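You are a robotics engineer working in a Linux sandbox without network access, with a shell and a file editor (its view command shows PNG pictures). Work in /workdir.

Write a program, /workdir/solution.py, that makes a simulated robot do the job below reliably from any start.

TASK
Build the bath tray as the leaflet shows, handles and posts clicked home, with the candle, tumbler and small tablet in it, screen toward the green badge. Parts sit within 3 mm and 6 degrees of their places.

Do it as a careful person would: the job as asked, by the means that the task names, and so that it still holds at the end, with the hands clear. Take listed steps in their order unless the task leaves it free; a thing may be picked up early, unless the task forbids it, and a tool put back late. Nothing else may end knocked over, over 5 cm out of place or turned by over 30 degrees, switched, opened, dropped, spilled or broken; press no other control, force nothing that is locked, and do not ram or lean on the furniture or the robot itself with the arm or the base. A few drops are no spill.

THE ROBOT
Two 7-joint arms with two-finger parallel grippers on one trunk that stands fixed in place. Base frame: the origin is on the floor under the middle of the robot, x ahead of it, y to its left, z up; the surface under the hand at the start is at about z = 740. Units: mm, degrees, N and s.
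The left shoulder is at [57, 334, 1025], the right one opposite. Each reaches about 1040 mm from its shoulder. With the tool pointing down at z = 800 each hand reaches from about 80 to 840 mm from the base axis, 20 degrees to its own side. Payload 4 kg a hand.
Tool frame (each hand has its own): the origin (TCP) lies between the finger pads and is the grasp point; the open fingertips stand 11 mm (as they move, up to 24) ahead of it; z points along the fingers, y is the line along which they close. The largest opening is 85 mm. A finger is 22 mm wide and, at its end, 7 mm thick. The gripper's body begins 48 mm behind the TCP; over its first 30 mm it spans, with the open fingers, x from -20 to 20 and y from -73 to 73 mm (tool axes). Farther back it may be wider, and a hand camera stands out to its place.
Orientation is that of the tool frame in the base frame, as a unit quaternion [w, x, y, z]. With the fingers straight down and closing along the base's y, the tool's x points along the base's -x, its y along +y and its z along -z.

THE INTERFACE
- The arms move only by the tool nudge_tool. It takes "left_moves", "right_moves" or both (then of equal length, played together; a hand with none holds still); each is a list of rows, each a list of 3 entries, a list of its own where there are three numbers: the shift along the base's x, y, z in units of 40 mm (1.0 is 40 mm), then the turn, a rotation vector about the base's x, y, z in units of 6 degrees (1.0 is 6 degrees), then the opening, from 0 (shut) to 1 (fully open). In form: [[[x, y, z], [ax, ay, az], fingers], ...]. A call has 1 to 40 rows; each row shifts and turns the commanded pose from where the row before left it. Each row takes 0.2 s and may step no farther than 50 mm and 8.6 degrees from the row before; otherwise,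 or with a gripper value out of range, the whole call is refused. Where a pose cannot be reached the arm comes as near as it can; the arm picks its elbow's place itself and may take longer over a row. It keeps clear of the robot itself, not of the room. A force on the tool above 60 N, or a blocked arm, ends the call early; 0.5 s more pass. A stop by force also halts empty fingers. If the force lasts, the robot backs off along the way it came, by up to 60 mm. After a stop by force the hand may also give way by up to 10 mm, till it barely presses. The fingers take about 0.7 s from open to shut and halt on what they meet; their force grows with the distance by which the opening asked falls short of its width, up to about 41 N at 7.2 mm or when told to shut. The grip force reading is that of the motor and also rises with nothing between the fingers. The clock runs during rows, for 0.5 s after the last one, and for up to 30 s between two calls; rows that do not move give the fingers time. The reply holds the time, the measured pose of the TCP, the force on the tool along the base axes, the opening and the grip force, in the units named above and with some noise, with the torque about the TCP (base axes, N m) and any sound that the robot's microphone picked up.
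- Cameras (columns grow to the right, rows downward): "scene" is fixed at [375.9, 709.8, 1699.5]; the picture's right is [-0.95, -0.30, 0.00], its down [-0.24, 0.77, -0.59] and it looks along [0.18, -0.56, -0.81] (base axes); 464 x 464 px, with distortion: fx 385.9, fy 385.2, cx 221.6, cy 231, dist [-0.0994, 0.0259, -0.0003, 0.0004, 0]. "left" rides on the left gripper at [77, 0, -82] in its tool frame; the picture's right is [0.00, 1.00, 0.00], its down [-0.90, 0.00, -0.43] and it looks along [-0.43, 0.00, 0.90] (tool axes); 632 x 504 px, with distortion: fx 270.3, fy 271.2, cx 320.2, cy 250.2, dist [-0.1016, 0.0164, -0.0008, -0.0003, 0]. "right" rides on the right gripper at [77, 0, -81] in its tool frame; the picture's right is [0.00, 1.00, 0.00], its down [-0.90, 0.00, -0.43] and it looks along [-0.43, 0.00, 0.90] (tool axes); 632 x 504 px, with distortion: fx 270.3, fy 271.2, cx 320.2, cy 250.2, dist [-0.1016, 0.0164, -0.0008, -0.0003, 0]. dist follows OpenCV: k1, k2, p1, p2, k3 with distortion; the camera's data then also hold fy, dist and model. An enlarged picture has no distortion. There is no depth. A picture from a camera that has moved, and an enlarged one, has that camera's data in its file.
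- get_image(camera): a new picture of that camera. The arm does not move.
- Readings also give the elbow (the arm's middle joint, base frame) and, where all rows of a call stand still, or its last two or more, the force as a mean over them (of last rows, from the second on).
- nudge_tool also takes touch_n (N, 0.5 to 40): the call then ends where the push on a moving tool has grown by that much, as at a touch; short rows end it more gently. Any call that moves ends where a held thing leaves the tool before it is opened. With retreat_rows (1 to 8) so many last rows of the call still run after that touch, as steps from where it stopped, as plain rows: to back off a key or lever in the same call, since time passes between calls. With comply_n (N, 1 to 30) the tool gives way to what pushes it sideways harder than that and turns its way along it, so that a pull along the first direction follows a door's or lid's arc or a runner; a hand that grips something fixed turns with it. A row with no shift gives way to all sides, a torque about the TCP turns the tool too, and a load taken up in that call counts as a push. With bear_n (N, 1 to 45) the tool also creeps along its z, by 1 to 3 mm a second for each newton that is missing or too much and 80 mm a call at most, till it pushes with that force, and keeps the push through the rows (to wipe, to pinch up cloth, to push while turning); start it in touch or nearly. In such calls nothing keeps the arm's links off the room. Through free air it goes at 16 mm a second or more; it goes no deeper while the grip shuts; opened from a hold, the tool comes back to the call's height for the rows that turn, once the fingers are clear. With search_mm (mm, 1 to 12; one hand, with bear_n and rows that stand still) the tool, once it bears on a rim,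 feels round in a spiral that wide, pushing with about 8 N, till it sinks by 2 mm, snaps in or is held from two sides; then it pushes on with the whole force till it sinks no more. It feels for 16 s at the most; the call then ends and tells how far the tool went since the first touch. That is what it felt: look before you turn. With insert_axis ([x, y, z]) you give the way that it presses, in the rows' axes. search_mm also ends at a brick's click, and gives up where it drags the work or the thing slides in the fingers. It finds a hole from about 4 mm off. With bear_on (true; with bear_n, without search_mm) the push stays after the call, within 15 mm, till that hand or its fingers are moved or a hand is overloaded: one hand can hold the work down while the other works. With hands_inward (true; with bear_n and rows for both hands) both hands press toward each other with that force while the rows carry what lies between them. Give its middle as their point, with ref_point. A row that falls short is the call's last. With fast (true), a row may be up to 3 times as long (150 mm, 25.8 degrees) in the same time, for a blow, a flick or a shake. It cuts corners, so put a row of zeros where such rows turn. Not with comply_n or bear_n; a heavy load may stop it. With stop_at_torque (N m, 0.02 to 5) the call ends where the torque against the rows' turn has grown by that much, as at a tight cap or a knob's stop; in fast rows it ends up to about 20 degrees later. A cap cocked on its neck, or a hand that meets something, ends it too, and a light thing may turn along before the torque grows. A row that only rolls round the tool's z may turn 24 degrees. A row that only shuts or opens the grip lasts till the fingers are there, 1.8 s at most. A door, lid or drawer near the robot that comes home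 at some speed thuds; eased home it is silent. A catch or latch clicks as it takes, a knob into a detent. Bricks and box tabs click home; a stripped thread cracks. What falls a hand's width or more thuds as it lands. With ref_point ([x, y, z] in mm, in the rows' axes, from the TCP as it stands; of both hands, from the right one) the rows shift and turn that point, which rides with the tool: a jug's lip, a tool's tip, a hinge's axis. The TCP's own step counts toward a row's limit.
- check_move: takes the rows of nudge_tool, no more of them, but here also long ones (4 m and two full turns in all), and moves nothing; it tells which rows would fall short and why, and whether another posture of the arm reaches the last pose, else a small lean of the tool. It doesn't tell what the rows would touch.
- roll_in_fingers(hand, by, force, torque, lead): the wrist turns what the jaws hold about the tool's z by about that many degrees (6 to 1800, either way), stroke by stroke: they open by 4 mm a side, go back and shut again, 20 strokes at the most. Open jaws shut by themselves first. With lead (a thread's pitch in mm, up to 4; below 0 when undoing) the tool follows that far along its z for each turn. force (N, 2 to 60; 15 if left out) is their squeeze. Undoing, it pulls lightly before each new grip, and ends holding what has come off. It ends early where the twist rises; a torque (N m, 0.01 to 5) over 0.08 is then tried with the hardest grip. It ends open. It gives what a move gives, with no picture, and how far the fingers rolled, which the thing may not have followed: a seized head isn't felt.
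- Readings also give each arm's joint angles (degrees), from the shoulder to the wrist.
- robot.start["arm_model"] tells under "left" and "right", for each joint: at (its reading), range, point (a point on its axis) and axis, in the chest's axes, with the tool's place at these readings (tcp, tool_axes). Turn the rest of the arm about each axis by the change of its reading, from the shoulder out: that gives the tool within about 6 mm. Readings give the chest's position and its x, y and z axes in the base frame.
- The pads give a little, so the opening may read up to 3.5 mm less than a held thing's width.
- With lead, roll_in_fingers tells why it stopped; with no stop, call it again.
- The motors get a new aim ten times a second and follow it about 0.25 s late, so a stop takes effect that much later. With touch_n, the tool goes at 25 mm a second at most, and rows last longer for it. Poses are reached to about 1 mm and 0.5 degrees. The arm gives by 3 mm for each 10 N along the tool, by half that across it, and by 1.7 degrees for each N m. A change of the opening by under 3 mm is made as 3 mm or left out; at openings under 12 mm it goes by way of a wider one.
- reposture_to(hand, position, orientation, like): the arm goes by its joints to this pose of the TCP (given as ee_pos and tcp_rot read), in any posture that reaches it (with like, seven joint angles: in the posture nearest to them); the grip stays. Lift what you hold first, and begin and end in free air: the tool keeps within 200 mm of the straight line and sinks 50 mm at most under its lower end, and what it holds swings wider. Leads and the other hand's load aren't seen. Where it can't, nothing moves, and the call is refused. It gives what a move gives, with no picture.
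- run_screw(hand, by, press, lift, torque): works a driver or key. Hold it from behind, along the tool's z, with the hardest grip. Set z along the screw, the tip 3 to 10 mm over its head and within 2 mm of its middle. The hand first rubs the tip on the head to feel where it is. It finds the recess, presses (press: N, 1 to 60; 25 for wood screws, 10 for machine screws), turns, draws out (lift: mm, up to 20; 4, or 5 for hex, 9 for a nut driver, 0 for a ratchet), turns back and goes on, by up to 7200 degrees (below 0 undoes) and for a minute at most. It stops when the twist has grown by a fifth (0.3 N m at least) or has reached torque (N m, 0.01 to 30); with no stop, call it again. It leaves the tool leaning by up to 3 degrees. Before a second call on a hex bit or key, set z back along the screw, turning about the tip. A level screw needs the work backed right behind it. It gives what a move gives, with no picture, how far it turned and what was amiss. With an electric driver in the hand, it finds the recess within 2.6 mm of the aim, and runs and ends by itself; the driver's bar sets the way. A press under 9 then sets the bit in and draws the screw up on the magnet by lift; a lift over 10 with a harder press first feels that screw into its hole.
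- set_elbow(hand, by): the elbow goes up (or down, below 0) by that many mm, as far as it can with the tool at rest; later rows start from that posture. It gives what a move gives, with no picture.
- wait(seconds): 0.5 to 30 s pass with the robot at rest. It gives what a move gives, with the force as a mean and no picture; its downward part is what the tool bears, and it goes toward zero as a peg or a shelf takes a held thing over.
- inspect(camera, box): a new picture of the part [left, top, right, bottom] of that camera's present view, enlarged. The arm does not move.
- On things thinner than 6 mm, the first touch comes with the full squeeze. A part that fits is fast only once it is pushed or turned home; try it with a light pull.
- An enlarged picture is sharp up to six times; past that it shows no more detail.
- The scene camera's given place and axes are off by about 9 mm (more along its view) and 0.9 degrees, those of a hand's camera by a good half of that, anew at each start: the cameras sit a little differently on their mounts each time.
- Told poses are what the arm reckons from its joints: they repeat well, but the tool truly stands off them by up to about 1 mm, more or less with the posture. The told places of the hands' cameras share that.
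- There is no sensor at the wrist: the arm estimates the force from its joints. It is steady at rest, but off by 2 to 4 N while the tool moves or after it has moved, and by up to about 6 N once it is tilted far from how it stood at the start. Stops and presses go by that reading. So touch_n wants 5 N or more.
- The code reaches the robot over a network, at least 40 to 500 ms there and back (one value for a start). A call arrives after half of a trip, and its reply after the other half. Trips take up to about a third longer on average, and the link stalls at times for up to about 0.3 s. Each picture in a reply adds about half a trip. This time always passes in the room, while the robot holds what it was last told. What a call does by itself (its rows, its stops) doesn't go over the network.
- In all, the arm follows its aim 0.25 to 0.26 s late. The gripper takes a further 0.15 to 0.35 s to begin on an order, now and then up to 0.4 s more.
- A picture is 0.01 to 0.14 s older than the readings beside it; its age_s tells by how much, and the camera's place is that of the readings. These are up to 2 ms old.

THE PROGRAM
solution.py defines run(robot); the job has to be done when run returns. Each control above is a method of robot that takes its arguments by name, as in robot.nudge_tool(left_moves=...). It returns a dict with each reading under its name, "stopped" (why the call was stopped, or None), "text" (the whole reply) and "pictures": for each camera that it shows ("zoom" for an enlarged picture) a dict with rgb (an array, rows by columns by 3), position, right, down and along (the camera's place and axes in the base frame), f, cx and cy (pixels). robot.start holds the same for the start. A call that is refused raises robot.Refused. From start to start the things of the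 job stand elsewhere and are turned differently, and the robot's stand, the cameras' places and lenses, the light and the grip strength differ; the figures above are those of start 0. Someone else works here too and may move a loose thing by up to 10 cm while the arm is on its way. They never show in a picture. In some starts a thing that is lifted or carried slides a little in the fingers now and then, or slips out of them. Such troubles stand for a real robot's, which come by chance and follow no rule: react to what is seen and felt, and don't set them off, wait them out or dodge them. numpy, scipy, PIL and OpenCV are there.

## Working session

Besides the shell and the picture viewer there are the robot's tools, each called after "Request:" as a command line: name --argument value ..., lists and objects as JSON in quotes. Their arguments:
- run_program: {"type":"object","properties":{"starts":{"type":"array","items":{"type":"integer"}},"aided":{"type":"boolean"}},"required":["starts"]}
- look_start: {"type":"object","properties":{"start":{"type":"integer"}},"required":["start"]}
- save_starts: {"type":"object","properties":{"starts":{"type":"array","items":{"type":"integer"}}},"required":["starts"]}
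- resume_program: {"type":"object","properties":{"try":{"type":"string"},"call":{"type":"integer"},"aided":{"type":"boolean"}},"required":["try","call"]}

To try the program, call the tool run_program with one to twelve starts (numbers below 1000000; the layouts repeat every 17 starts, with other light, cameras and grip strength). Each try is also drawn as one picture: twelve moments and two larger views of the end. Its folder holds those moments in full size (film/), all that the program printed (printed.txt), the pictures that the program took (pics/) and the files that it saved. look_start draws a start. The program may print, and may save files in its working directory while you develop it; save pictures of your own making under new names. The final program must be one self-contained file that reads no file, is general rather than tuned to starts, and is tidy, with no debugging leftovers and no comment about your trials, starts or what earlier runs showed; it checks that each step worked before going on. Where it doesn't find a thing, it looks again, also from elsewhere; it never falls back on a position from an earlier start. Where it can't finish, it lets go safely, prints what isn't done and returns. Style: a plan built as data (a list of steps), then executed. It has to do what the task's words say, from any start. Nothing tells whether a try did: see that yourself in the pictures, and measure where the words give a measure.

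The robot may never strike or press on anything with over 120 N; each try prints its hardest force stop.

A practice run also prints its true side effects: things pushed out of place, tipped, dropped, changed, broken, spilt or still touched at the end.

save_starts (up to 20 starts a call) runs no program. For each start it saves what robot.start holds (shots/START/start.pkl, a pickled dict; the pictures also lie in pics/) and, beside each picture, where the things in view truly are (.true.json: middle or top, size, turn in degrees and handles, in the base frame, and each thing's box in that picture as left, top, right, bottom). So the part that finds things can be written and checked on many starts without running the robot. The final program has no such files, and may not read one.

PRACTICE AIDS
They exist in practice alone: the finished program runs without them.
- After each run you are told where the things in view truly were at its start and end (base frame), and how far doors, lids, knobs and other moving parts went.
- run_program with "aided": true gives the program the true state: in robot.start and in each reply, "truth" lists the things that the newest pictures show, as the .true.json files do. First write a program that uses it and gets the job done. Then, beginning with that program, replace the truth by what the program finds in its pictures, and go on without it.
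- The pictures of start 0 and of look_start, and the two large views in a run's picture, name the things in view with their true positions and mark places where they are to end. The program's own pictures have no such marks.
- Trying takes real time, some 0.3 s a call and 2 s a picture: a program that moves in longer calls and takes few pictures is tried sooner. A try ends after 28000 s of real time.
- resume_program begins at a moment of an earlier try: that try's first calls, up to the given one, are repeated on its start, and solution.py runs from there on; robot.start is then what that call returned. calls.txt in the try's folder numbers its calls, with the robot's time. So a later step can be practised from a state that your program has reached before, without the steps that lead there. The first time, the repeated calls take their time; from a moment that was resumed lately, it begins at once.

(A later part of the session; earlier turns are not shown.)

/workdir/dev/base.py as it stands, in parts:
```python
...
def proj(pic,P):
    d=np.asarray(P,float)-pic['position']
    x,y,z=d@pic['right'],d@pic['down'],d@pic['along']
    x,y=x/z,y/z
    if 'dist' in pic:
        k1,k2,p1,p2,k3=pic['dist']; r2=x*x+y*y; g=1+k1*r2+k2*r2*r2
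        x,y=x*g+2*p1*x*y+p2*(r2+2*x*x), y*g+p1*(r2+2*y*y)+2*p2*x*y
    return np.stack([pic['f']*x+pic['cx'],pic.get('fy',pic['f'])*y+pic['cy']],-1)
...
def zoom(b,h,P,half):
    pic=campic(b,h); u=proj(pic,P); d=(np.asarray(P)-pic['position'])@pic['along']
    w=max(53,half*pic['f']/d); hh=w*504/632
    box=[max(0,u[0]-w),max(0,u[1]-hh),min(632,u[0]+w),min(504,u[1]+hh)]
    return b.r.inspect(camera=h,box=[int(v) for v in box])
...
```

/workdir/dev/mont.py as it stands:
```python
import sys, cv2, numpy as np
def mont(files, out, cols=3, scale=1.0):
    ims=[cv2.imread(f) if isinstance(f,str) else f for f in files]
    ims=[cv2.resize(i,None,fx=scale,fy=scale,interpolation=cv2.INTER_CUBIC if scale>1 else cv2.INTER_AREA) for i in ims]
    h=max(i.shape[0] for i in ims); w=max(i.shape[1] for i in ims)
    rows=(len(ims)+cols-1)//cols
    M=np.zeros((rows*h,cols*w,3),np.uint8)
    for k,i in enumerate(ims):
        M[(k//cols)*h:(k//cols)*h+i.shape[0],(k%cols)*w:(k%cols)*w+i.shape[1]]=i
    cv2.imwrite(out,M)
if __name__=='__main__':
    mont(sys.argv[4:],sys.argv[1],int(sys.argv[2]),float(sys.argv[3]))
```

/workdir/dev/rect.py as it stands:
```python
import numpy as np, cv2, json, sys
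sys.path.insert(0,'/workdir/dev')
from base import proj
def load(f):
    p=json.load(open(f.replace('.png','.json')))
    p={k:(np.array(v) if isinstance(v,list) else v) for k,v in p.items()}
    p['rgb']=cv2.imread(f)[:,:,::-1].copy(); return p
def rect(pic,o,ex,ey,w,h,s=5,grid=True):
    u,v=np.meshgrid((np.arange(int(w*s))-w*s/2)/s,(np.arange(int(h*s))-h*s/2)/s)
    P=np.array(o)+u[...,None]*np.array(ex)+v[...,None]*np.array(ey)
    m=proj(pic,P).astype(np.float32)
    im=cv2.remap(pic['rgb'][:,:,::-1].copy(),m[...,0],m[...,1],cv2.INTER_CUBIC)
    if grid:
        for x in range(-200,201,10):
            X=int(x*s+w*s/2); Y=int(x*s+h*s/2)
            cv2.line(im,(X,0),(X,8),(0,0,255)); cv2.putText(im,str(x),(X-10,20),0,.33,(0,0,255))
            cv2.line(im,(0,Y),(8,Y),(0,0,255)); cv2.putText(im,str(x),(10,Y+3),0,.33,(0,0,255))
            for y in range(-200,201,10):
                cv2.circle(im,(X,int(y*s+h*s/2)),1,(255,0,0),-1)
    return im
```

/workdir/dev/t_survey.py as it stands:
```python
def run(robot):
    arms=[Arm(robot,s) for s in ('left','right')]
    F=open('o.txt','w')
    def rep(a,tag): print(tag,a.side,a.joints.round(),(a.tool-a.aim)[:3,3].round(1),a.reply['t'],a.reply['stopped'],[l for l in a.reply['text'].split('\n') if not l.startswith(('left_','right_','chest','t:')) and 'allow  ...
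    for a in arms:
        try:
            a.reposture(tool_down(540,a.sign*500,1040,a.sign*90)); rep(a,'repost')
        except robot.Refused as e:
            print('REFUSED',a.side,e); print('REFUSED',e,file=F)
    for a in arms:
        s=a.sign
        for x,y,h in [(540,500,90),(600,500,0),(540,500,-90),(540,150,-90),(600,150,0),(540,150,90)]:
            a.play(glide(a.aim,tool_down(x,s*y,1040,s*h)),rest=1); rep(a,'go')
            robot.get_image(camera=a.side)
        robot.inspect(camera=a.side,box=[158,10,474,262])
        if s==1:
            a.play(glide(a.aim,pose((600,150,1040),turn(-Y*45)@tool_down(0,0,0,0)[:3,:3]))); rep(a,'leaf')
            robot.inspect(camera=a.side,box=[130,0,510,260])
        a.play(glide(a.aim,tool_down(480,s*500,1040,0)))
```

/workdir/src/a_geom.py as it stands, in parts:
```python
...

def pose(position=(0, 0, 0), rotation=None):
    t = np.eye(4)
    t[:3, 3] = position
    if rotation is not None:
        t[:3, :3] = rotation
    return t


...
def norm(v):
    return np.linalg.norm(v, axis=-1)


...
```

View /workdir/dev/m.png

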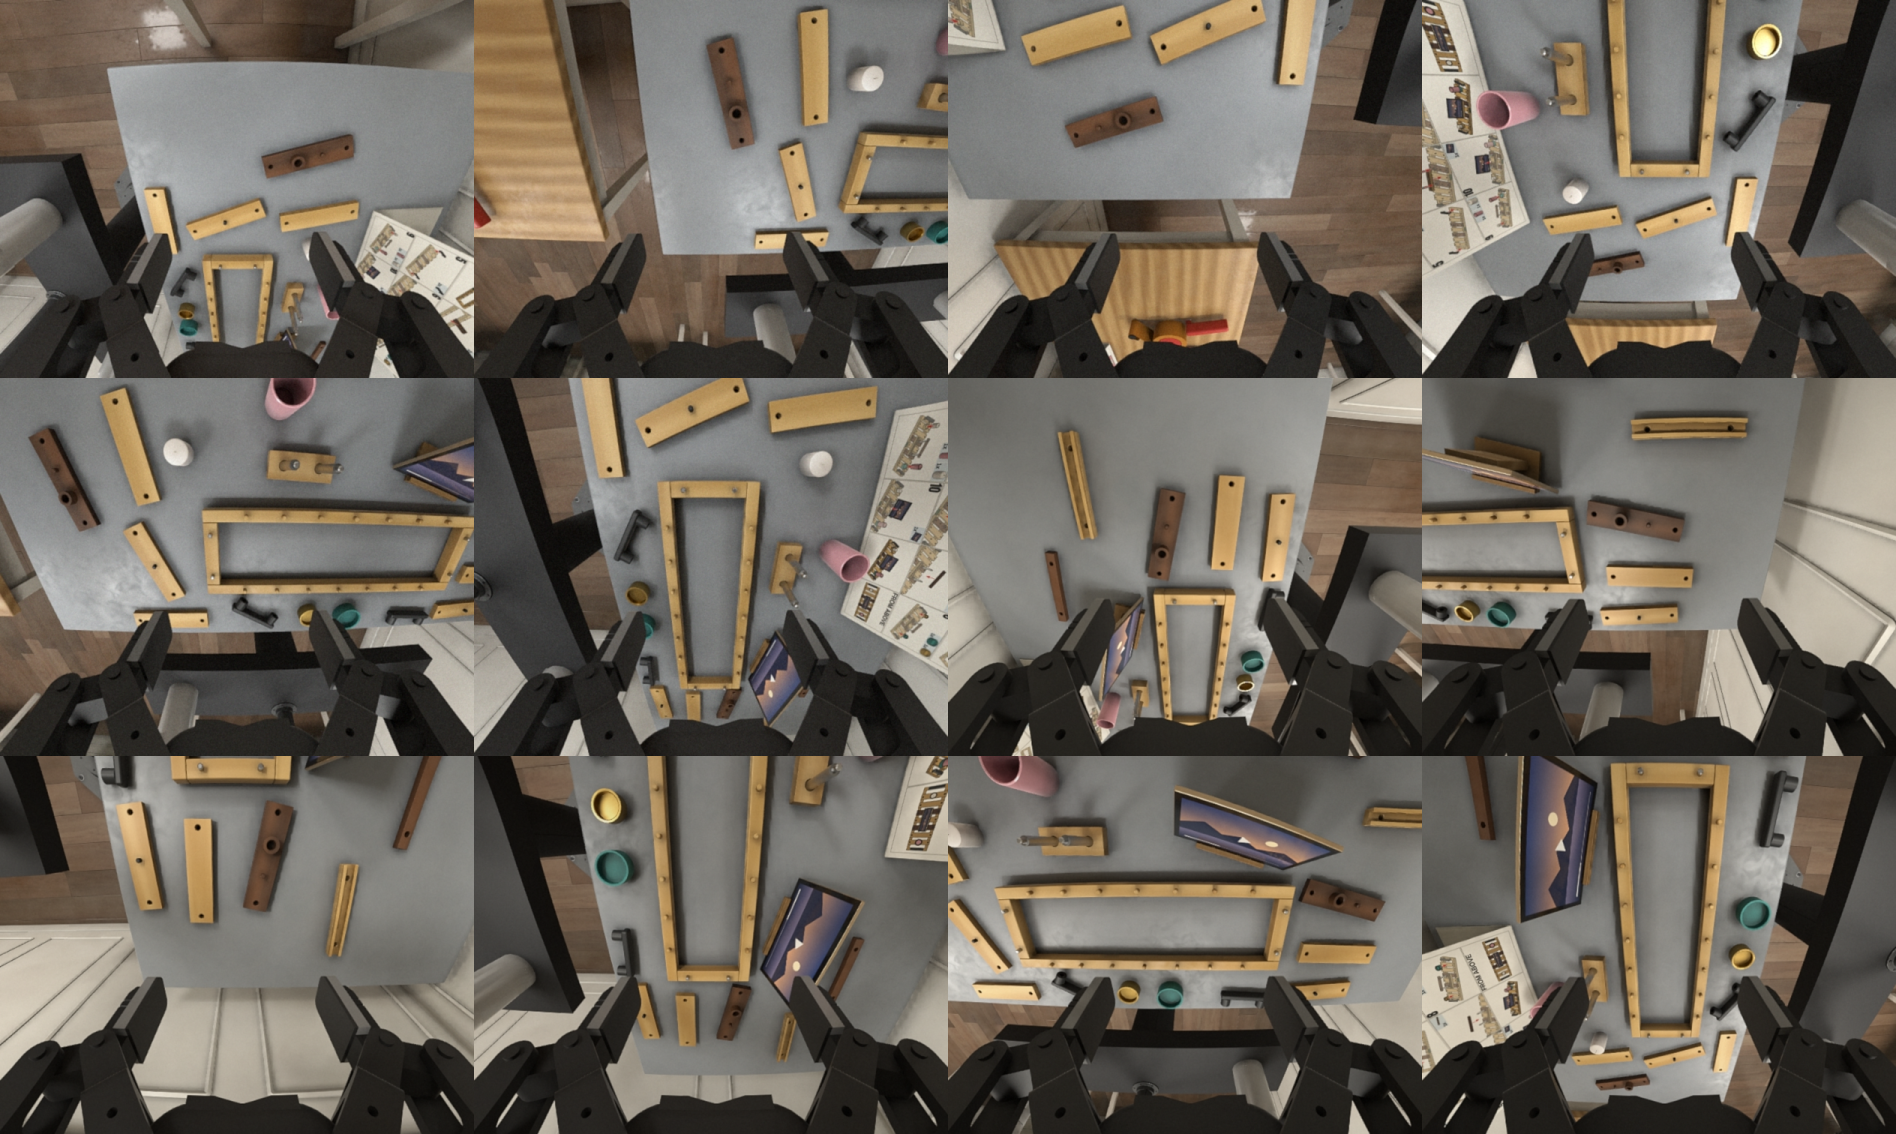

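Request:
run_program --starts '[51,53,55,56,57,58,60,61,62,63,64,65]'

```text
start 51: the program ran to its end; ended at 68 s after 32 calls; force stops 0; side effects: none; picture: runs/008_start51/film.png
truly, at the start (base frame, mm): bath tray frame middle [535.0, 12.0, 759.0], turned -91.0 degrees; peg slat middle [482.0, 459.0, 751.0], turned 179.0 degrees; plain slat middle [482.0, -386.0, 747.0], turned -1.0 degrees; socket slat middle [569.0, 496.0, 755.0], turned -163.0 degrees; plain slat middle [374.0, 366.0, 747.0], turned -166.0 degrees; socket slat middle [545.0, -399.0, 755.0], turned 0.0 degrees; plain slat middle [754.0, 316.0, 747.0], turned 40.0 degrees; peg slat middle [389.0, -444.0, 751.0], turned -17.0 degrees; back bar middle [702.0, -391.0, 747.0], turned 110.0 degrees; grooved ledge middle [602.0, -407.0, 750.0], turned -86.0 degrees; votive dish middle [382.0, 61.0, 753.0], turned -21.0 degrees; tumbler holder middle [380.0, -57.0, 754.0], turned -132.0 degrees; votive candle middle [694.0, 487.0, 763.0], turned -7.0 degrees; tumbler middle [781.0, 167.0, 784.0], turned 50.0 degrees; small tablet middle [728.0, -178.0, 814.0], turned -76.0 degrees; tray handle middle [361.0, 189.0, 751.0], turned -137.0 degrees
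truly, at the end (base frame, mm): bath tray frame middle [535.0, 12.0, 759.0], turned -91.0 degrees; peg slat middle [482.0, 459.0, 751.0], turned 179.0 degrees; plain slat middle [482.0, -386.0, 747.0], turned -1.0 degrees; socket slat middle [569.0, 496.0, 755.0], turned -163.0 degrees; plain slat middle [374.0, 366.0, 747.0], turned -166.0 degrees; socket slat middle [545.0, -399.0, 755.0], turned 0.0 degrees; plain slat middle [754.0, 316.0, 747.0], turned 40.0 degrees; peg slat middle [389.0, -444.0, 751.0], turned -17.0 degrees; back bar middle [702.0, -391.0, 747.0], turned 110.0 degrees; grooved ledge middle [602.0, -407.0, 750.0], turned -86.0 degrees; votive dish middle [382.0, 61.0, 753.0], turned -21.0 degrees; tumbler holder middle [380.0, -57.0, 754.0], turned -132.0 degrees; votive candle middle [694.0, 487.0, 763.0], turned -7.0 degrees; tumbler middle [781.0, 167.0, 784.0], turned 50.0 degrees; small tablet middle [728.0, -178.0, 814.0], turned -76.0 degrees; tray handle middle [361.0, 189.0, 751.0], turned -137.0 degrees

start 53: the program ran to its end; ended at 67 s after 32 calls; force stops 0; side effects: none; picture: runs/008_start53/film.png
truly, at the start (base frame, mm): bath tray frame middle [564.0, 27.0, 759.0], turned -90.0 degrees; peg slat middle [466.0, 486.0, 751.0], turned -5.0 degrees; plain slat middle [466.0, -369.0, 747.0], turned 2.0 degrees; socket slat middle [561.0, 476.0, 755.0], turned 1.0 degrees; plain slat middle [387.0, 408.0, 747.0], turned -8.0 degrees; socket slat middle [543.0, -356.0, 755.0], turned 1.0 degrees; plain slat middle [630.0, 453.0, 747.0], turned -4.0 degrees; peg slat middle [371.0, -351.0, 751.0], turned 9.0 degrees; back bar middle [865.0, -307.0, 747.0], turned -165.0 degrees; grooved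 ledge middle [633.0, -361.0, 750.0], turned -89.0 degrees; votive dish middle [407.0, 95.0, 753.0], turned 66.0 degrees; tumbler holder middle [410.0, -38.0, 754.0], turned 173.0 degrees; votive candle middle [759.0, 186.0, 763.0], turned 101.0 degrees; tumbler middle [790.0, 419.0, 784.0], turned 179.0 degrees; small tablet middle [743.0, -110.0, 814.0], turned -99.0 degrees; tray handle middle [396.0, 238.0, 751.0], turned -146.0 degrees
truly, at the end (base frame, mm): bath tray frame middle [564.0, 27.0, 759.0], turned -90.0 degrees; peg slat middle [466.0, 486.0, 751.0], turned -5.0 degrees; plain slat middle [466.0, -369.0, 747.0], turned 2.0 degrees; socket slat middle [561.0, 476.0, 755.0], turned 1.0 degrees; plain slat middle [387.0, 408.0, 747.0], turned -8.0 degrees; socket slat middle [543.0, -356.0, 755.0], turned 1.0 degrees; plain slat middle [630.0, 453.0, 747.0], turned -4.0 degrees; peg slat middle [371.0, -351.0, 751.0], turned 9.0 degrees; back bar middle [865.0, -307.0, 747.0], turned -165.0 degrees; grooved ledge middle [633.0, -361.0, 750.0], turned -89.0 degrees; votive dish middle [407.0, 95.0, 753.0], turned 66.0 degrees; tumbler holder middle [410.0, -38.0, 754.0], turned 173.0 degrees; votive candle middle [759.0, 186.0, 763.0], turned 101.0 degrees; tumbler middle [790.0, 419.0, 784.0], turned 179.0 degrees; small tablet middle [743.0, -110.0, 814.0], turned -99.0 degrees; tray handle middle [396.0, 238.0, 751.0], turned -146.0 degrees

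start 55: the program ran to its end; ended at 70 s after 32 calls; force stops 0; side effects: none; picture: runs/008_start55/film.png
truly, at the start (base frame, mm): bath tray frame middle [500.0, 14.0, 759.0], turned -93.0 degrees; peg slat middle [424.0, 418.0, 751.0], turned 6.0 degrees; plain slat middle [411.0, -416.0, 747.0], turned -6.0 degrees; socket slat middle [531.0, 434.0, 755.0], turned 4.0 degrees; plain slat middle [342.0, 451.0, 747.0], turned -7.0 degrees; socket slat middle [511.0, -405.0, 755.0], turned -13.0 degrees; plain slat middle [645.0, 465.0, 747.0], turned 6.0 degrees; peg slat middle [325.0, -367.0, 751.0], turned 175.0 degrees; back bar middle [718.0, -495.0, 747.0], turned -70.0 degrees; grooved ledge middle [817.0, -318.0, 750.0], turned -83.0 degrees; votive dish middle [351.0, 83.0, 753.0], turned 123.0 degrees; tumbler holder middle [319.0, -55.0, 754.0], turned 155.0 degrees; votive candle middle [700.0, 329.0, 763.0], turned -153.0 degrees; tumbler middle [685.0, 194.0, 784.0], turned -131.0 degrees; small tablet middle [698.0, -181.0, 814.0], turned -95.0 degrees; tray handle middle [339.0, 193.0, 751.0], turned -4.0 degrees
truly, at the end (base frame, mm): bath tray frame middle [500.0, 14.0, 759.0], turned -93.0 degrees; peg slat middle [424.0, 418.0, 751.0], turned 6.0 degrees; plain slat middle [411.0, -416.0, 747.0], turned -6.0 degrees; socket slat middle [531.0, 434.0, 755.0], turned 4.0 degrees; plain slat middle [342.0, 451.0, 747.0], turned -7.0 degrees; socket slat middle [511.0, -405.0, 755.0], turned -13.0 degrees; plain slat middle [645.0, 465.0, 747.0], turned 6.0 degrees; peg slat middle [325.0, -367.0, 751.0], turned 175.0 degrees; back bar middle [718.0, -495.0, 747.0], turned -70.0 degrees; grooved ledge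 middle [817.0, -318.0, 750.0], turned -83.0 degrees; votive dish middle [351.0, 83.0, 753.0], turned 123.0 degrees; tumbler holder middle [319.0, -55.0, 754.0], turned 155.0 degrees; votive candle middle [700.0, 329.0, 763.0], turned -153.0 degrees; tumbler middle [685.0, 194.0, 784.0], turned -131.0 degrees; small tablet middle [698.0, -181.0, 814.0], turned -95.0 degrees; tray handle middle [339.0, 193.0, 751.0], turned -4.0 degrees

start 56: the program ran to its end; ended at 69 s after 32 calls; force stops 0; side effects: none; picture: runs/008_start56/film.png
truly, at the start (base frame, mm): bath tray frame middle [536.0, 160.0, 759.0], turned -92.0 degrees; peg slat middle [467.0, 553.0, 751.0], turned -2.0 degrees; plain slat middle [477.0, -258.0, 747.0], turned 0.0 degrees; socket slat middle [559.0, 607.0, 755.0], turned -20.0 degrees; plain slat middle [395.0, 572.0, 747.0], turned 4.0 degrees; socket slat middle [879.0, -213.0, 755.0], turned 158.0 degrees; plain slat middle [711.0, 552.0, 747.0], turned -19.0 degrees; peg slat middle [367.0, -347.0, 751.0], turned -10.0 degrees; back bar middle [754.0, -248.0, 747.0], turned -118.0 degrees; grooved ledge middle [625.0, -346.0, 750.0], turned -84.0 degrees; votive dish middle [358.0, 271.0, 753.0], turned -4.0 degrees; tumbler holder middle [377.0, 90.0, 754.0], turned -115.0 degrees; votive candle middle [731.0, 348.0, 763.0], turned 98.0 degrees; tumbler middle [687.0, 99.0, 784.0], turned 158.0 degrees; small tablet middle [776.0, 21.0, 814.0], turned -84.0 degrees; tray handle middle [330.0, 515.0, 751.0], turned 4.0 degrees
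truly, at the end (base frame, mm): bath tray frame middle [536.0, 160.0, 759.0], turned -92.0 degrees; peg slat middle [467.0, 553.0, 751.0], turned -2.0 degrees; plain slat middle [477.0, -258.0, 747.0], turned 0.0 degrees; socket slat middle [559.0, 607.0, 755.0], turned -20.0 degrees; plain slat middle [395.0, 572.0, 747.0], turned 4.0 degrees; socket slat middle [879.0, -213.0, 755.0], turned 158.0 degrees; plain slat middle [711.0, 552.0, 747.0], turned -19.0 degrees; peg slat middle [367.0, -347.0, 751.0], turned -10.0 degrees; back bar middle [754.0, -248.0, 747.0], turned -118.0 degrees; grooved ledge middle [625.0, -346.0, 750.0], turned -84.0 degrees; votive dish middle [358.0, 271.0, 753.0], turned -4.0 degrees; tumbler holder middle [377.0, 90.0, 754.0], turned -115.0 degrees; votive candle middle [731.0, 348.0, 763.0], turned 98.0 degrees; tumbler middle [687.0, 99.0, 784.0], turned 158.0 degrees; small tablet middle [776.0, 21.0, 814.0], turned -84.0 degrees; tray handle middle [330.0, 515.0, 751.0], turned 4.0 degrees

start 57: the program ran to its end; ended at 71 s after 32 calls; force stops 0; side effects: none; picture: runs/008_start57/film.png
truly, at the start (base frame, mm): bath tray frame middle [555.0, 57.0, 759.0], turned -90.0 degrees; peg slat middle [462.0, 557.0, 751.0], turned 176.0 degrees; plain slat middle [512.0, -368.0, 747.0], turned 148.0 degrees; socket slat middle [561.0, 475.0, 755.0], turned -18.0 degrees; plain slat middle [373.0, 438.0, 747.0], turned 12.0 degrees; socket slat middle [868.0, -249.0, 755.0], turned 24.0 degrees; plain slat middle [711.0, 500.0, 747.0], turned -53.0 degrees; peg slat middle [380.0, -299.0, 751.0], turned 163.0 degrees; back bar middle [720.0, -362.0, 747.0], turned -76.0 degrees; grooved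 ledge middle [615.0, -365.0, 750.0], turned -91.0 degrees; votive dish middle [379.0, 136.0, 753.0], turned 153.0 degrees; tumbler holder middle [400.0, 22.0, 754.0], turned -63.0 degrees; votive candle middle [770.0, 113.0, 763.0], turned 37.0 degrees; tumbler middle [789.0, 207.0, 784.0], turned -167.0 degrees; small tablet middle [727.0, -121.0, 814.0], turned -105.0 degrees; tray handle middle [380.0, 273.0, 751.0], turned 47.0 degrees
truly, at the end (base frame, mm): bath tray frame middle [555.0, 57.0, 759.0], turned -90.0 degrees; peg slat middle [462.0, 557.0, 751.0], turned 176.0 degrees; plain slat middle [512.0, -368.0, 747.0], turned 148.0 degrees; socket slat middle [561.0, 475.0, 755.0], turned -18.0 degrees; plain slat middle [373.0, 438.0, 747.0], turned 12.0 degrees; socket slat middle [868.0, -249.0, 755.0], turned 24.0 degrees; plain slat middle [711.0, 500.0, 747.0], turned -53.0 degrees; peg slat middle [380.0, -299.0, 751.0], turned 163.0 degrees; back bar middle [720.0, -362.0, 747.0], turned -76.0 degrees; grooved ledge middle [615.0, -365.0, 750.0], turned -91.0 degrees; votive dish middle [379.0, 136.0, 753.0], turned 153.0 degrees; tumbler holder middle [400.0, 22.0, 754.0], turned -63.0 degrees; votive candle middle [770.0, 113.0, 763.0], turned 37.0 degrees; tumbler middle [789.0, 207.0, 784.0], turned -167.0 degrees; small tablet middle [727.0, -121.0, 814.0], turned -105.0 degrees; tray handle middle [380.0, 273.0, 751.0], turned 47.0 degrees

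start 58: the program ran to its end; ended at 81 s after 32 calls; force stops 0; side effects: none; picture: runs/008_start58/film.png
truly, at the start (base frame, mm): bath tray frame middle [506.0, -9.0, 759.0], turned -93.0 degrees; peg slat middle [421.0, 421.0, 751.0], turned 1.0 degrees; plain slat middle [423.0, -395.0, 747.0], turned 7.0 degrees; socket slat middle [520.0, 377.0, 755.0], turned -3.0 degrees; plain slat middle [342.0, 396.0, 747.0], turned 1.0 degrees; socket slat middle [503.0, -404.0, 755.0], turned -4.0 degrees; plain slat middle [674.0, 490.0, 747.0], turned 32.0 degrees; peg slat middle [318.0, -384.0, 751.0], turned -8.0 degrees; back bar middle [637.0, -434.0, 747.0], turned 103.0 degrees; grooved ledge middle [565.0, -405.0, 750.0], turned -90.0 degrees; votive dish middle [327.0, 82.0, 753.0], turned 154.0 degrees; tumbler holder middle [347.0, -26.0, 754.0], turned 46.0 degrees; votive candle middle [710.0, 77.0, 763.0], turned -80.0 degrees; tumbler middle [712.0, 308.0, 784.0], turned 176.0 degrees; small tablet middle [716.0, -119.0, 814.0], turned -84.0 degrees; tray handle middle [339.0, 225.0, 751.0], turned -43.0 degrees
truly, at the end (base frame, mm): bath tray frame middle [506.0, -9.0, 759.0], turned -93.0 degrees; peg slat middle [421.0, 421.0, 751.0], turned 1.0 degrees; plain slat middle [423.0, -395.0, 747.0], turned 7.0 degrees; socket slat middle [520.0, 377.0, 755.0], turned -3.0 degrees; plain slat middle [342.0, 396.0, 747.0], turned 1.0 degrees; socket slat middle [503.0, -404.0, 755.0], turned -4.0 degrees; plain slat middle [674.0, 490.0, 747.0], turned 32.0 degrees; peg slat middle [318.0, -384.0, 751.0], turned -8.0 degrees; back bar middle [637.0, -434.0, 747.0], turned 103.0 degrees; grooved ledge middle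 [565.0, -405.0, 750.0], turned -90.0 degrees; votive dish middle [327.0, 82.0, 753.0], turned 154.0 degrees; tumbler holder middle [347.0, -26.0, 754.0], turned 46.0 degrees; votive candle middle [710.0, 77.0, 763.0], turned -80.0 degrees; tumbler middle [712.0, 308.0, 784.0], turned 176.0 degrees; small tablet middle [716.0, -119.0, 814.0], turned -84.0 degrees; tray handle middle [339.0, 225.0, 751.0], turned -43.0 degrees

start 60: the program ran to its end; ended at 67 s after 32 calls; force stops 0; side effects: none; picture: runs/008_start60/film.png
truly, at the start (base frame, mm): bath tray frame middle [559.0, -50.0, 759.0], turned -90.0 degrees; peg slat middle [464.0, 356.0, 751.0], turned -176.0 degrees; plain slat middle [476.0, -451.0, 747.0], turned -3.0 degrees; socket slat middle [728.0, 335.0, 755.0], turned -18.0 degrees; plain slat middle [384.0, 332.0, 747.0], turned 4.0 degrees; socket slat middle [591.0, -484.0, 755.0], turned 0.0 degrees; plain slat middle [591.0, 411.0, 747.0], turned 35.0 degrees; peg slat middle [398.0, -547.0, 751.0], turned -179.0 degrees; back bar middle [698.0, -499.0, 747.0], turned -62.0 degrees; grooved ledge middle [810.0, -294.0, 750.0], turned -94.0 degrees; votive dish middle [402.0, 12.0, 753.0], turned 105.0 degrees; tumbler holder middle [388.0, -100.0, 754.0], turned -138.0 degrees; votive candle middle [699.0, 86.0, 763.0], turned -130.0 degrees; tumbler middle [764.0, 181.0, 784.0], turned 48.0 degrees; small tablet middle [699.0, -227.0, 814.0], turned -86.0 degrees; tray handle middle [401.0, 133.0, 751.0], turned 178.0 degrees
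truly, at the end (base frame, mm): bath tray frame middle [559.0, -50.0, 759.0], turned -90.0 degrees; peg slat middle [464.0, 356.0, 751.0], turned -176.0 degrees; plain slat middle [476.0, -451.0, 747.0], turned -3.0 degrees; socket slat middle [728.0, 335.0, 755.0], turned -18.0 degrees; plain slat middle [384.0, 332.0, 747.0], turned 4.0 degrees; socket slat middle [591.0, -484.0, 755.0], turned 0.0 degrees; plain slat middle [591.0, 411.0, 747.0], turned 35.0 degrees; peg slat middle [398.0, -547.0, 751.0], turned -179.0 degrees; back bar middle [698.0, -499.0, 747.0], turned -62.0 degrees; grooved ledge middle [810.0, -294.0, 750.0], turned -94.0 degrees; votive dish middle [402.0, 12.0, 753.0], turned 105.0 degrees; tumbler holder middle [388.0, -100.0, 754.0], turned -138.0 degrees; votive candle middle [699.0, 86.0, 763.0], turned -130.0 degrees; tumbler middle [764.0, 181.0, 784.0], turned 48.0 degrees; small tablet middle [699.0, -227.0, 814.0], turned -86.0 degrees; tray handle middle [401.0, 133.0, 751.0], turned 178.0 degrees

start 61: the program ran to its end; ended at 77 s after 32 calls; force stops 0; side effects: none; picture: runs/008_start61/film.png
truly, at the start (base frame, mm): bath tray frame middle [555.0, -29.0, 759.0], turned -90.0 degrees; peg slat middle [447.0, 397.0, 751.0], turned 2.0 degrees; plain slat middle [469.0, -455.0, 747.0], turned 0.0 degrees; socket slat middle [557.0, 410.0, 755.0], turned -174.0 degrees; plain slat middle [370.0, 363.0, 747.0], turned -1.0 degrees; socket slat middle [539.0, -426.0, 755.0], turned -2.0 degrees; plain slat middle [650.0, 457.0, 747.0], turned -8.0 degrees; peg slat middle [354.0, -461.0, 751.0], turned -1.0 degrees; back bar middle [719.0, -471.0, 747.0], turned 33.0 degrees; grooved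 ledge middle [707.0, -376.0, 750.0], turned -1.0 degrees; votive dish middle [364.0, 29.0, 753.0], turned 117.0 degrees; tumbler holder middle [376.0, -77.0, 754.0], turned -147.0 degrees; votive candle middle [694.0, 288.0, 763.0], turned -18.0 degrees; tumbler middle [806.0, 124.0, 784.0], turned -176.0 degrees; small tablet middle [725.0, -225.0, 814.0], turned -98.0 degrees; tray handle middle [375.0, 208.0, 751.0], turned -50.0 degrees
truly, at the end (base frame, mm): bath tray frame middle [555.0, -29.0, 759.0], turned -90.0 degrees; peg slat middle [447.0, 397.0, 751.0], turned 2.0 degrees; plain slat middle [469.0, -455.0, 747.0], turned 0.0 degrees; socket slat middle [557.0, 410.0, 755.0], turned -174.0 degrees; plain slat middle [370.0, 363.0, 747.0], turned -1.0 degrees; socket slat middle [539.0, -426.0, 755.0], turned -2.0 degrees; plain slat middle [650.0, 457.0, 747.0], turned -8.0 degrees; peg slat middle [354.0, -461.0, 751.0], turned -1.0 degrees; back bar middle [719.0, -471.0, 747.0], turned 33.0 degrees; grooved ledge middle [707.0, -376.0, 750.0], turned -1.0 degrees; votive dish middle [364.0, 29.0, 753.0], turned 117.0 degrees; tumbler holder middle [376.0, -77.0, 754.0], turned -147.0 degrees; votive candle middle [694.0, 288.0, 763.0], turned -18.0 degrees; tumbler middle [806.0, 124.0, 784.0], turned -176.0 degrees; small tablet middle [725.0, -225.0, 814.0], turned -98.0 degrees; tray handle middle [375.0, 208.0, 751.0], turned -50.0 degrees

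start 62: the program ran to its end; ended at 66 s after 32 calls; force stops 0; side effects: none; picture: runs/008_start62/film.png
truly, at the start (base frame, mm): bath tray frame middle [495.0, 0.0, 759.0], turned -90.0 degrees; peg slat middle [406.0, 394.0, 751.0], turned 1.0 degrees; plain slat middle [419.0, -450.0, 747.0], turned -179.0 degrees; socket slat middle [488.0, 421.0, 755.0], turned -2.0 degrees; plain slat middle [337.0, 476.0, 747.0], turned -174.0 degrees; socket slat middle [529.0, -504.0, 755.0], turned -178.0 degrees; plain slat middle [586.0, 392.0, 747.0], turned 162.0 degrees; peg slat middle [320.0, -479.0, 751.0], turned 169.0 degrees; back bar middle [808.0, -208.0, 747.0], turned -8.0 degrees; grooved ledge middle [701.0, -515.0, 750.0], turned -70.0 degrees; votive dish middle [351.0, 61.0, 753.0], turned -149.0 degrees; tumbler holder middle [352.0, -22.0, 754.0], turned -96.0 degrees; votive candle middle [675.0, 255.0, 763.0], turned -151.0 degrees; tumbler middle [724.0, 54.0, 784.0], turned -68.0 degrees; small tablet middle [641.0, -157.0, 814.0], turned -86.0 degrees; tray handle middle [313.0, 270.0, 751.0], turned 177.0 degrees
truly, at the end (base frame, mm): bath tray frame middle [495.0, 0.0, 759.0], turned -90.0 degrees; peg slat middle [406.0, 394.0, 751.0], turned 1.0 degrees; plain slat middle [419.0, -450.0, 747.0], turned -179.0 degrees; socket slat middle [488.0, 421.0, 755.0], turned -2.0 degrees; plain slat middle [337.0, 476.0, 747.0], turned -174.0 degrees; socket slat middle [529.0, -504.0, 755.0], turned -178.0 degrees; plain slat middle [586.0, 392.0, 747.0], turned 162.0 degrees; peg slat middle [320.0, -479.0, 751.0], turned 169.0 degrees; back bar middle [808.0, -208.0, 747.0], turned -8.0 degrees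; grooved ledge middle [701.0, -515.0, 750.0], turned -70.0 degrees; votive dish middle [351.0, 61.0, 753.0], turned -149.0 degrees; tumbler holder middle [352.0, -22.0, 754.0], turned -96.0 degrees; votive candle middle [675.0, 255.0, 763.0], turned -151.0 degrees; tumbler middle [724.0, 54.0, 784.0], turned -68.0 degrees; small tablet middle [641.0, -157.0, 814.0], turned -86.0 degrees; tray handle middle [313.0, 270.0, 751.0], turned 177.0 degrees

start 63: the program ran to its end; ended at 67 s after 32 calls; force stops 0; side effects: none; picture: runs/008_start63/film.png
truly, at the start (base frame, mm): bath tray frame middle [543.0, 130.0, 759.0], turned -90.0 degrees; peg slat middle [461.0, 604.0, 751.0], turned 10.0 degrees; plain slat middle [481.0, -258.0, 747.0], turned 1.0 degrees; socket slat middle [588.0, 552.0, 755.0], turned -4.0 degrees; plain slat middle [362.0, 636.0, 747.0], turned 1.0 degrees; socket slat middle [556.0, -263.0, 755.0], turned 0.0 degrees; plain slat middle [717.0, 630.0, 747.0], turned 51.0 degrees; peg slat middle [397.0, -236.0, 751.0], turned -2.0 degrees; back bar middle [825.0, -213.0, 747.0], turned 153.0 degrees; grooved ledge middle [642.0, -296.0, 750.0], turned -87.0 degrees; votive dish middle [370.0, 197.0, 753.0], turned 54.0 degrees; tumbler holder middle [365.0, 84.0, 754.0], turned 46.0 degrees; votive candle middle [677.0, 286.0, 763.0], turned 111.0 degrees; tumbler middle [717.0, 415.0, 784.0], turned 115.0 degrees; small tablet middle [701.0, -31.0, 814.0], turned -93.0 degrees; tray handle middle [362.0, 359.0, 757.0], turned -16.0 degrees
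truly, at the end (base frame, mm): bath tray frame middle [543.0, 130.0, 759.0], turned -90.0 degrees; peg slat middle [461.0, 604.0, 751.0], turned 10.0 degrees; plain slat middle [481.0, -258.0, 747.0], turned 1.0 degrees; socket slat middle [588.0, 552.0, 755.0], turned -4.0 degrees; plain slat middle [362.0, 636.0, 747.0], turned 1.0 degrees; socket slat middle [556.0, -263.0, 755.0], turned 0.0 degrees; plain slat middle [717.0, 630.0, 747.0], turned 51.0 degrees; peg slat middle [397.0, -236.0, 751.0], turned -2.0 degrees; back bar middle [825.0, -213.0, 747.0], turned 153.0 degrees; grooved ledge middle [642.0, -296.0, 750.0], turned -87.0 degrees; votive dish middle [370.0, 197.0, 753.0], turned 54.0 degrees; tumbler holder middle [365.0, 84.0, 754.0], turned 46.0 degrees; votive candle middle [677.0, 286.0, 763.0], turned 111.0 degrees; tumbler middle [717.0, 415.0, 784.0], turned 115.0 degrees; small tablet middle [701.0, -31.0, 814.0], turned -93.0 degrees; tray handle middle [362.0, 359.0, 757.0], turned -16.0 degrees

start 64: the program ran to its end; ended at 68 s after 32 calls; force stops 0; side effects: none; picture: runs/008_start64/film.png
truly, at the start (base frame, mm): bath tray frame middle [562.0, -14.0, 759.0], turned -89.0 degrees; peg slat middle [628.0, 425.0, 751.0], turned -1.0 degrees; plain slat middle [477.0, -418.0, 747.0], turned -3.0 degrees; socket slat middle [529.0, 491.0, 755.0], turned -16.0 degrees; plain slat middle [375.0, 413.0, 747.0], turned -3.0 degrees; socket slat middle [551.0, -429.0, 755.0], turned -5.0 degrees; plain slat middle [733.0, 412.0, 747.0], turned -161.0 degrees; peg slat middle [376.0, -407.0, 751.0], turned 13.0 degrees; back bar middle [803.0, -358.0, 747.0], turned -99.0 degrees; grooved ledge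 middle [643.0, -421.0, 750.0], turned -81.0 degrees; votive dish middle [416.0, 83.0, 753.0], turned -12.0 degrees; tumbler holder middle [407.0, -38.0, 754.0], turned 78.0 degrees; votive candle middle [788.0, 109.0, 763.0], turned -12.0 degrees; tumbler middle [748.0, 252.0, 784.0], turned -177.0 degrees; small tablet middle [712.0, -159.0, 814.0], turned -102.0 degrees; tray handle middle [372.0, 186.0, 751.0], turned 162.0 degrees
truly, at the end (base frame, mm): bath tray frame middle [562.0, -14.0, 759.0], turned -89.0 degrees; peg slat middle [628.0, 425.0, 751.0], turned -1.0 degrees; plain slat middle [477.0, -418.0, 747.0], turned -3.0 degrees; socket slat middle [529.0, 491.0, 755.0], turned -16.0 degrees; plain slat middle [375.0, 413.0, 747.0], turned -3.0 degrees; socket slat middle [551.0, -429.0, 755.0], turned -5.0 degrees; plain slat middle [733.0, 412.0, 747.0], turned -161.0 degrees; peg slat middle [376.0, -407.0, 751.0], turned 13.0 degrees; grooved ledge middle [643.0, -421.0, 750.0], turned -81.0 degrees; votive dish middle [416.0, 83.0, 753.0], turned -12.0 degrees; tumbler holder middle [407.0, -38.0, 754.0], turned 78.0 degrees; votive candle middle [788.0, 109.0, 763.0], turned -12.0 degrees; tumbler middle [748.0, 252.0, 784.0], turned -177.0 degrees; small tablet middle [712.0, -159.0, 814.0], turned -102.0 degrees; tray handle middle [372.0, 186.0, 751.0], turned 162.0 degrees; rest post middle [707.0, 44.0, 794.0], turned -92.0 degrees

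start 65: the program ran to its end; ended at 69 s after 32 calls; force stops 0; side effects: none; picture: runs/008_start65/film.png
truly, at the start (base frame, mm): bath tray frame middle [508.0, 41.0, 759.0], turned -90.0 degrees; peg slat middle [434.0, 503.0, 751.0], turned -13.0 degrees; plain slat middle [399.0, -370.0, 747.0], turned -19.0 degrees; socket slat middle [546.0, 481.0, 755.0], turned 2.0 degrees; plain slat middle [335.0, 458.0, 747.0], turned -6.0 degrees; socket slat middle [498.0, -378.0, 755.0], turned -5.0 degrees; plain slat middle [665.0, 491.0, 747.0], turned 174.0 degrees; peg slat middle [304.0, -176.0, 751.0], turned -176.0 degrees; back bar middle [786.0, -332.0, 747.0], turned 130.0 degrees; grooved ledge middle [579.0, -395.0, 750.0], turned -87.0 degrees; votive dish middle [340.0, 125.0, 753.0], turned 157.0 degrees; tumbler holder middle [335.0, 6.0, 754.0], turned -102.0 degrees; votive candle middle [655.0, 254.0, 763.0], turned -52.0 degrees; tumbler middle [748.0, 249.0, 784.0], turned 88.0 degrees; small tablet middle [664.0, -122.0, 814.0], turned -105.0 degrees; tray handle middle [349.0, 263.0, 751.0], turned -49.0 degrees
truly, at the end (base frame, mm): bath tray frame middle [508.0, 41.0, 759.0], turned -90.0 degrees; peg slat middle [434.0, 503.0, 751.0], turned -13.0 degrees; plain slat middle [399.0, -370.0, 747.0], turned -19.0 degrees; socket slat middle [546.0, 481.0, 755.0], turned 2.0 degrees; plain slat middle [335.0, 458.0, 747.0], turned -6.0 degrees; socket slat middle [498.0, -378.0, 755.0], turned -5.0 degrees; plain slat middle [665.0, 491.0, 747.0], turned 174.0 degrees; peg slat middle [304.0, -176.0, 751.0], turned -176.0 degrees; back bar middle [786.0, -332.0, 747.0], turned 130.0 degrees; grooved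 ledge middle [579.0, -395.0, 750.0], turned -87.0 degrees; votive dish middle [340.0, 125.0, 753.0], turned 157.0 degrees; tumbler holder middle [335.0, 6.0, 754.0], turned -102.0 degrees; votive candle middle [655.0, 254.0, 763.0], turned -52.0 degrees; tumbler middle [748.0, 249.0, 784.0], turned 88.0 degrees; small tablet middle [664.0, -122.0, 814.0], turned -105.0 degrees; tray handle middle [349.0, 263.0, 751.0], turned -49.0 degrees
```

```bash
cd /workdir; grep -l REFUSED runs/*/o.txt
python3 - <<'E'
import cv2,sys,glob
sys.path.insert(0,'dev')
from mont import mont
mont([cv2.imread(sorted(glob.glob(d+'/pics/*zoom.png'))[1])[::-1,::-1] for d in sorted(glob.glob('runs/00[78]_*'))],'dev/m.png',5,0.6)
E
```

```text
(no output)
```

View /workdir/dev/m.png

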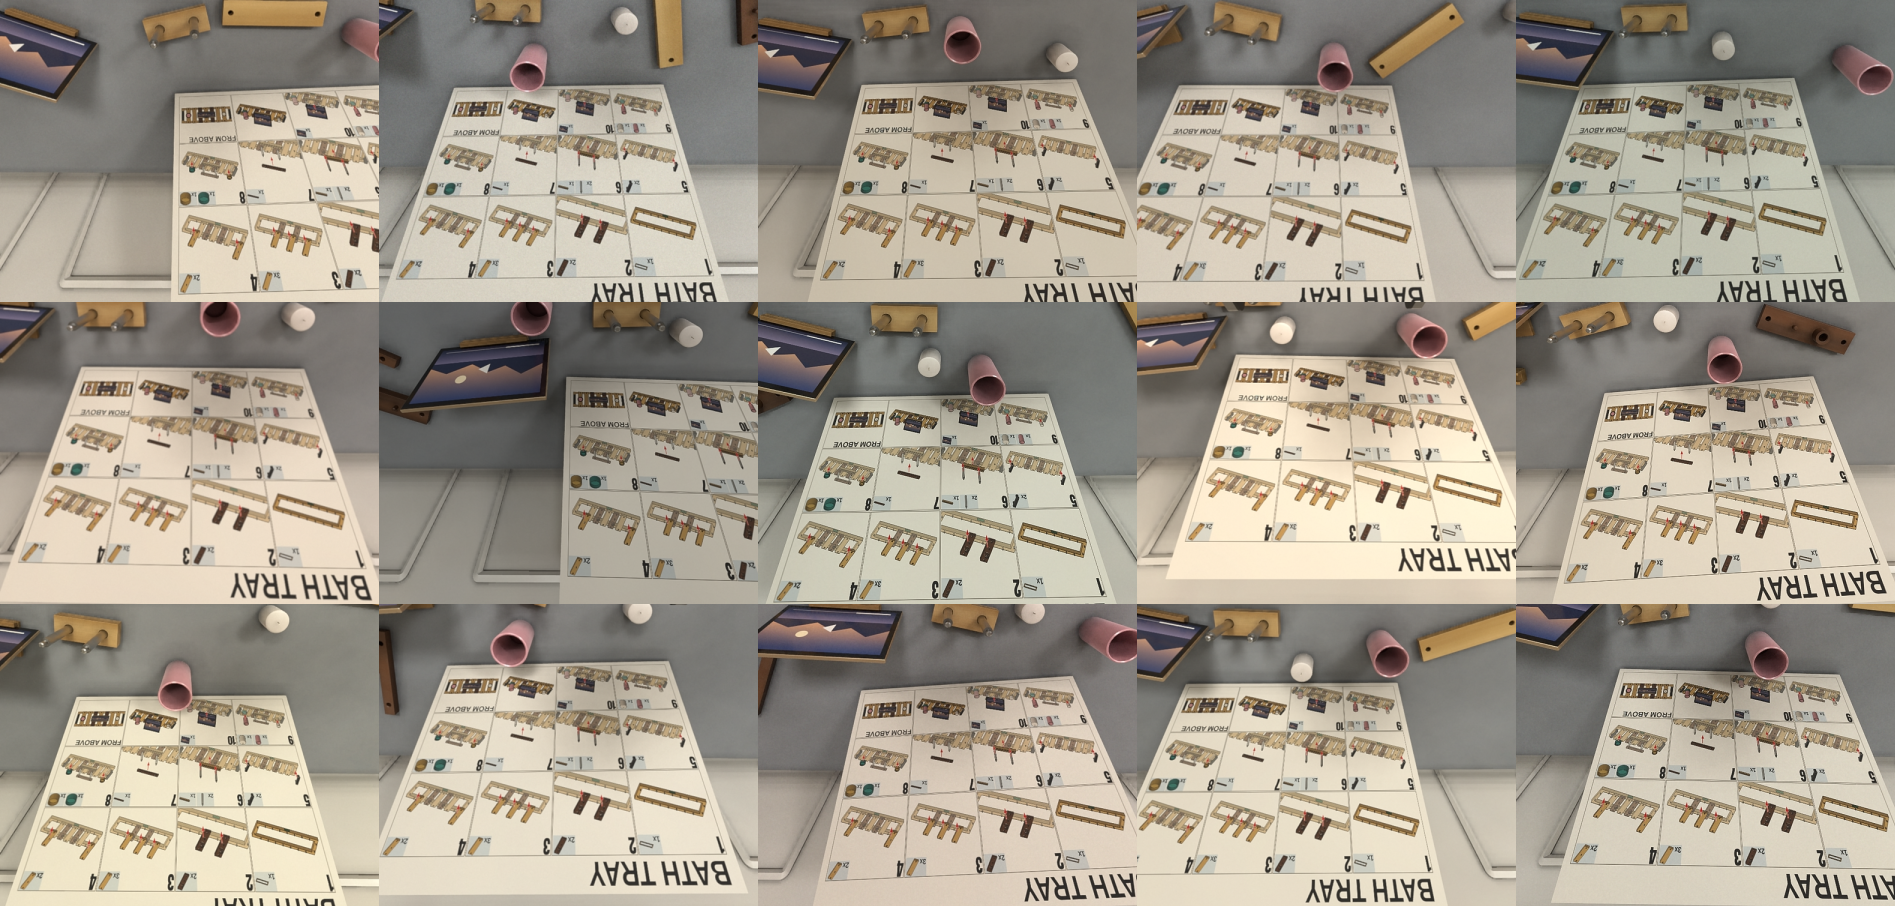

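```bash
cd /workdir
cat > dev/data.py <<'E'
import numpy as np, cv2, json, glob, re, sys
sys.path.insert(0,'/workdir/dev')
from rect import load
def truth(start):
    seen={}
    for c in ['scene','left','right']:
        for t in json.load(open(f'/workdir/shots/{start%17}/pics/000_{c}.true.json'))['things']:
            seen[(t['name'],tuple(t['centre']))]=t
    return list(seen.values())
def surveys():
    for d in sorted(glob.glob('/workdir/runs/00[78]_*')):
        s=int(d.split('start')[1])
        yield s,d,[(f.split('_')[-1][:-4],load(f)) for f in sorted(glob.glob(d+'/pics/*t.png')) if '/000_' not in f]
E
python3 - <<'E'
import sys; sys.path.insert(0,'/workdir/dev')
from data import *; from base import proj
import matplotlib; matplotlib.use('Agg'); import matplotlib.pyplot as plt
S={}
rng=np.random.default_rng(0)
for s,d,pics in surveys():
    T=truth(s); fr=[t for t in T if 'frame' in t['name']][0]
    for side,p in pics:
        im=np.log(cv2.GaussianBlur(p['rgb'].astype(np.float32),(0,0),0.8)+8)
        def samp(P):
            P=P[(P-p['position'])@p['along']>np.linalg.norm(P-p['position'],axis=1)*.5]
            u=np.round(proj(p,P)).astype(int); ok=(u[:,0]>0)&(u[:,0]<632)&(u[:,1]>0)&(u[:,1]<280)
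            return im[u[ok,1],u[ok,0]]
        c=np.array(fr['centre'])
        tb=samp(np.c_[c[0]+rng.uniform(-190,280,3000),c[1]+rng.uniform(-600,600,3000),np.full(3000,740)])
        ref=np.median(tb,0)
        S.setdefault('table',[]).append(tb[:150]-ref)
        for t in T:
            if 'frame' in t['name'] or 'tablet' in t['name']: continue
            a=np.radians(t['yaw']); R=np.array([[np.cos(a),-np.sin(a)],[np.sin(a),np.cos(a)]])
            P=np.c_[rng.uniform(-1,1,(12,2))*np.maximum(np.array(t['size'][:2])/2-14,1)@R.T+t['centre'][:2],np.full(12,t['centre'][2]+5)]
            S.setdefault(t['name'],[]).append(samp(P)-ref)
f,ax=plt.subplots(1,2,figsize=(16,7))
for k,v in S.items():
    v=np.vstack(v); col={'table':'gray','peg slat':'orange','plain slat':'orange','grooved ledge':'gold','socket slat':'brown','back bar':'red','votive dish':'olive','tumbler holder':'teal','votive candle':'blue','tumbler':'magenta','tray handle':'k'}[k]
    ax[0].plot(v[:,0]-v[:,1],v[:,1]-v[:,2],'.',ms=1.5,c=col); ax[1].plot(v.mean(1),v[:,0]-v[:,2],'.',ms=1.5,c=col)
for a in ax: a.grid()
ax[0].set_xlabel('r-g');ax[0].set_ylabel('g-b');ax[1].set_xlabel('l');ax[1].set_ylabel('r-b')
plt.tight_layout(); plt.savefig('/workdir/dev/m.png',dpi=80)
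E
```

```text
Traceback (most recent call last):
  File "<stdin>", line 3, in <module>
ModuleNotFoundError: No module named 'matplotlib'
```

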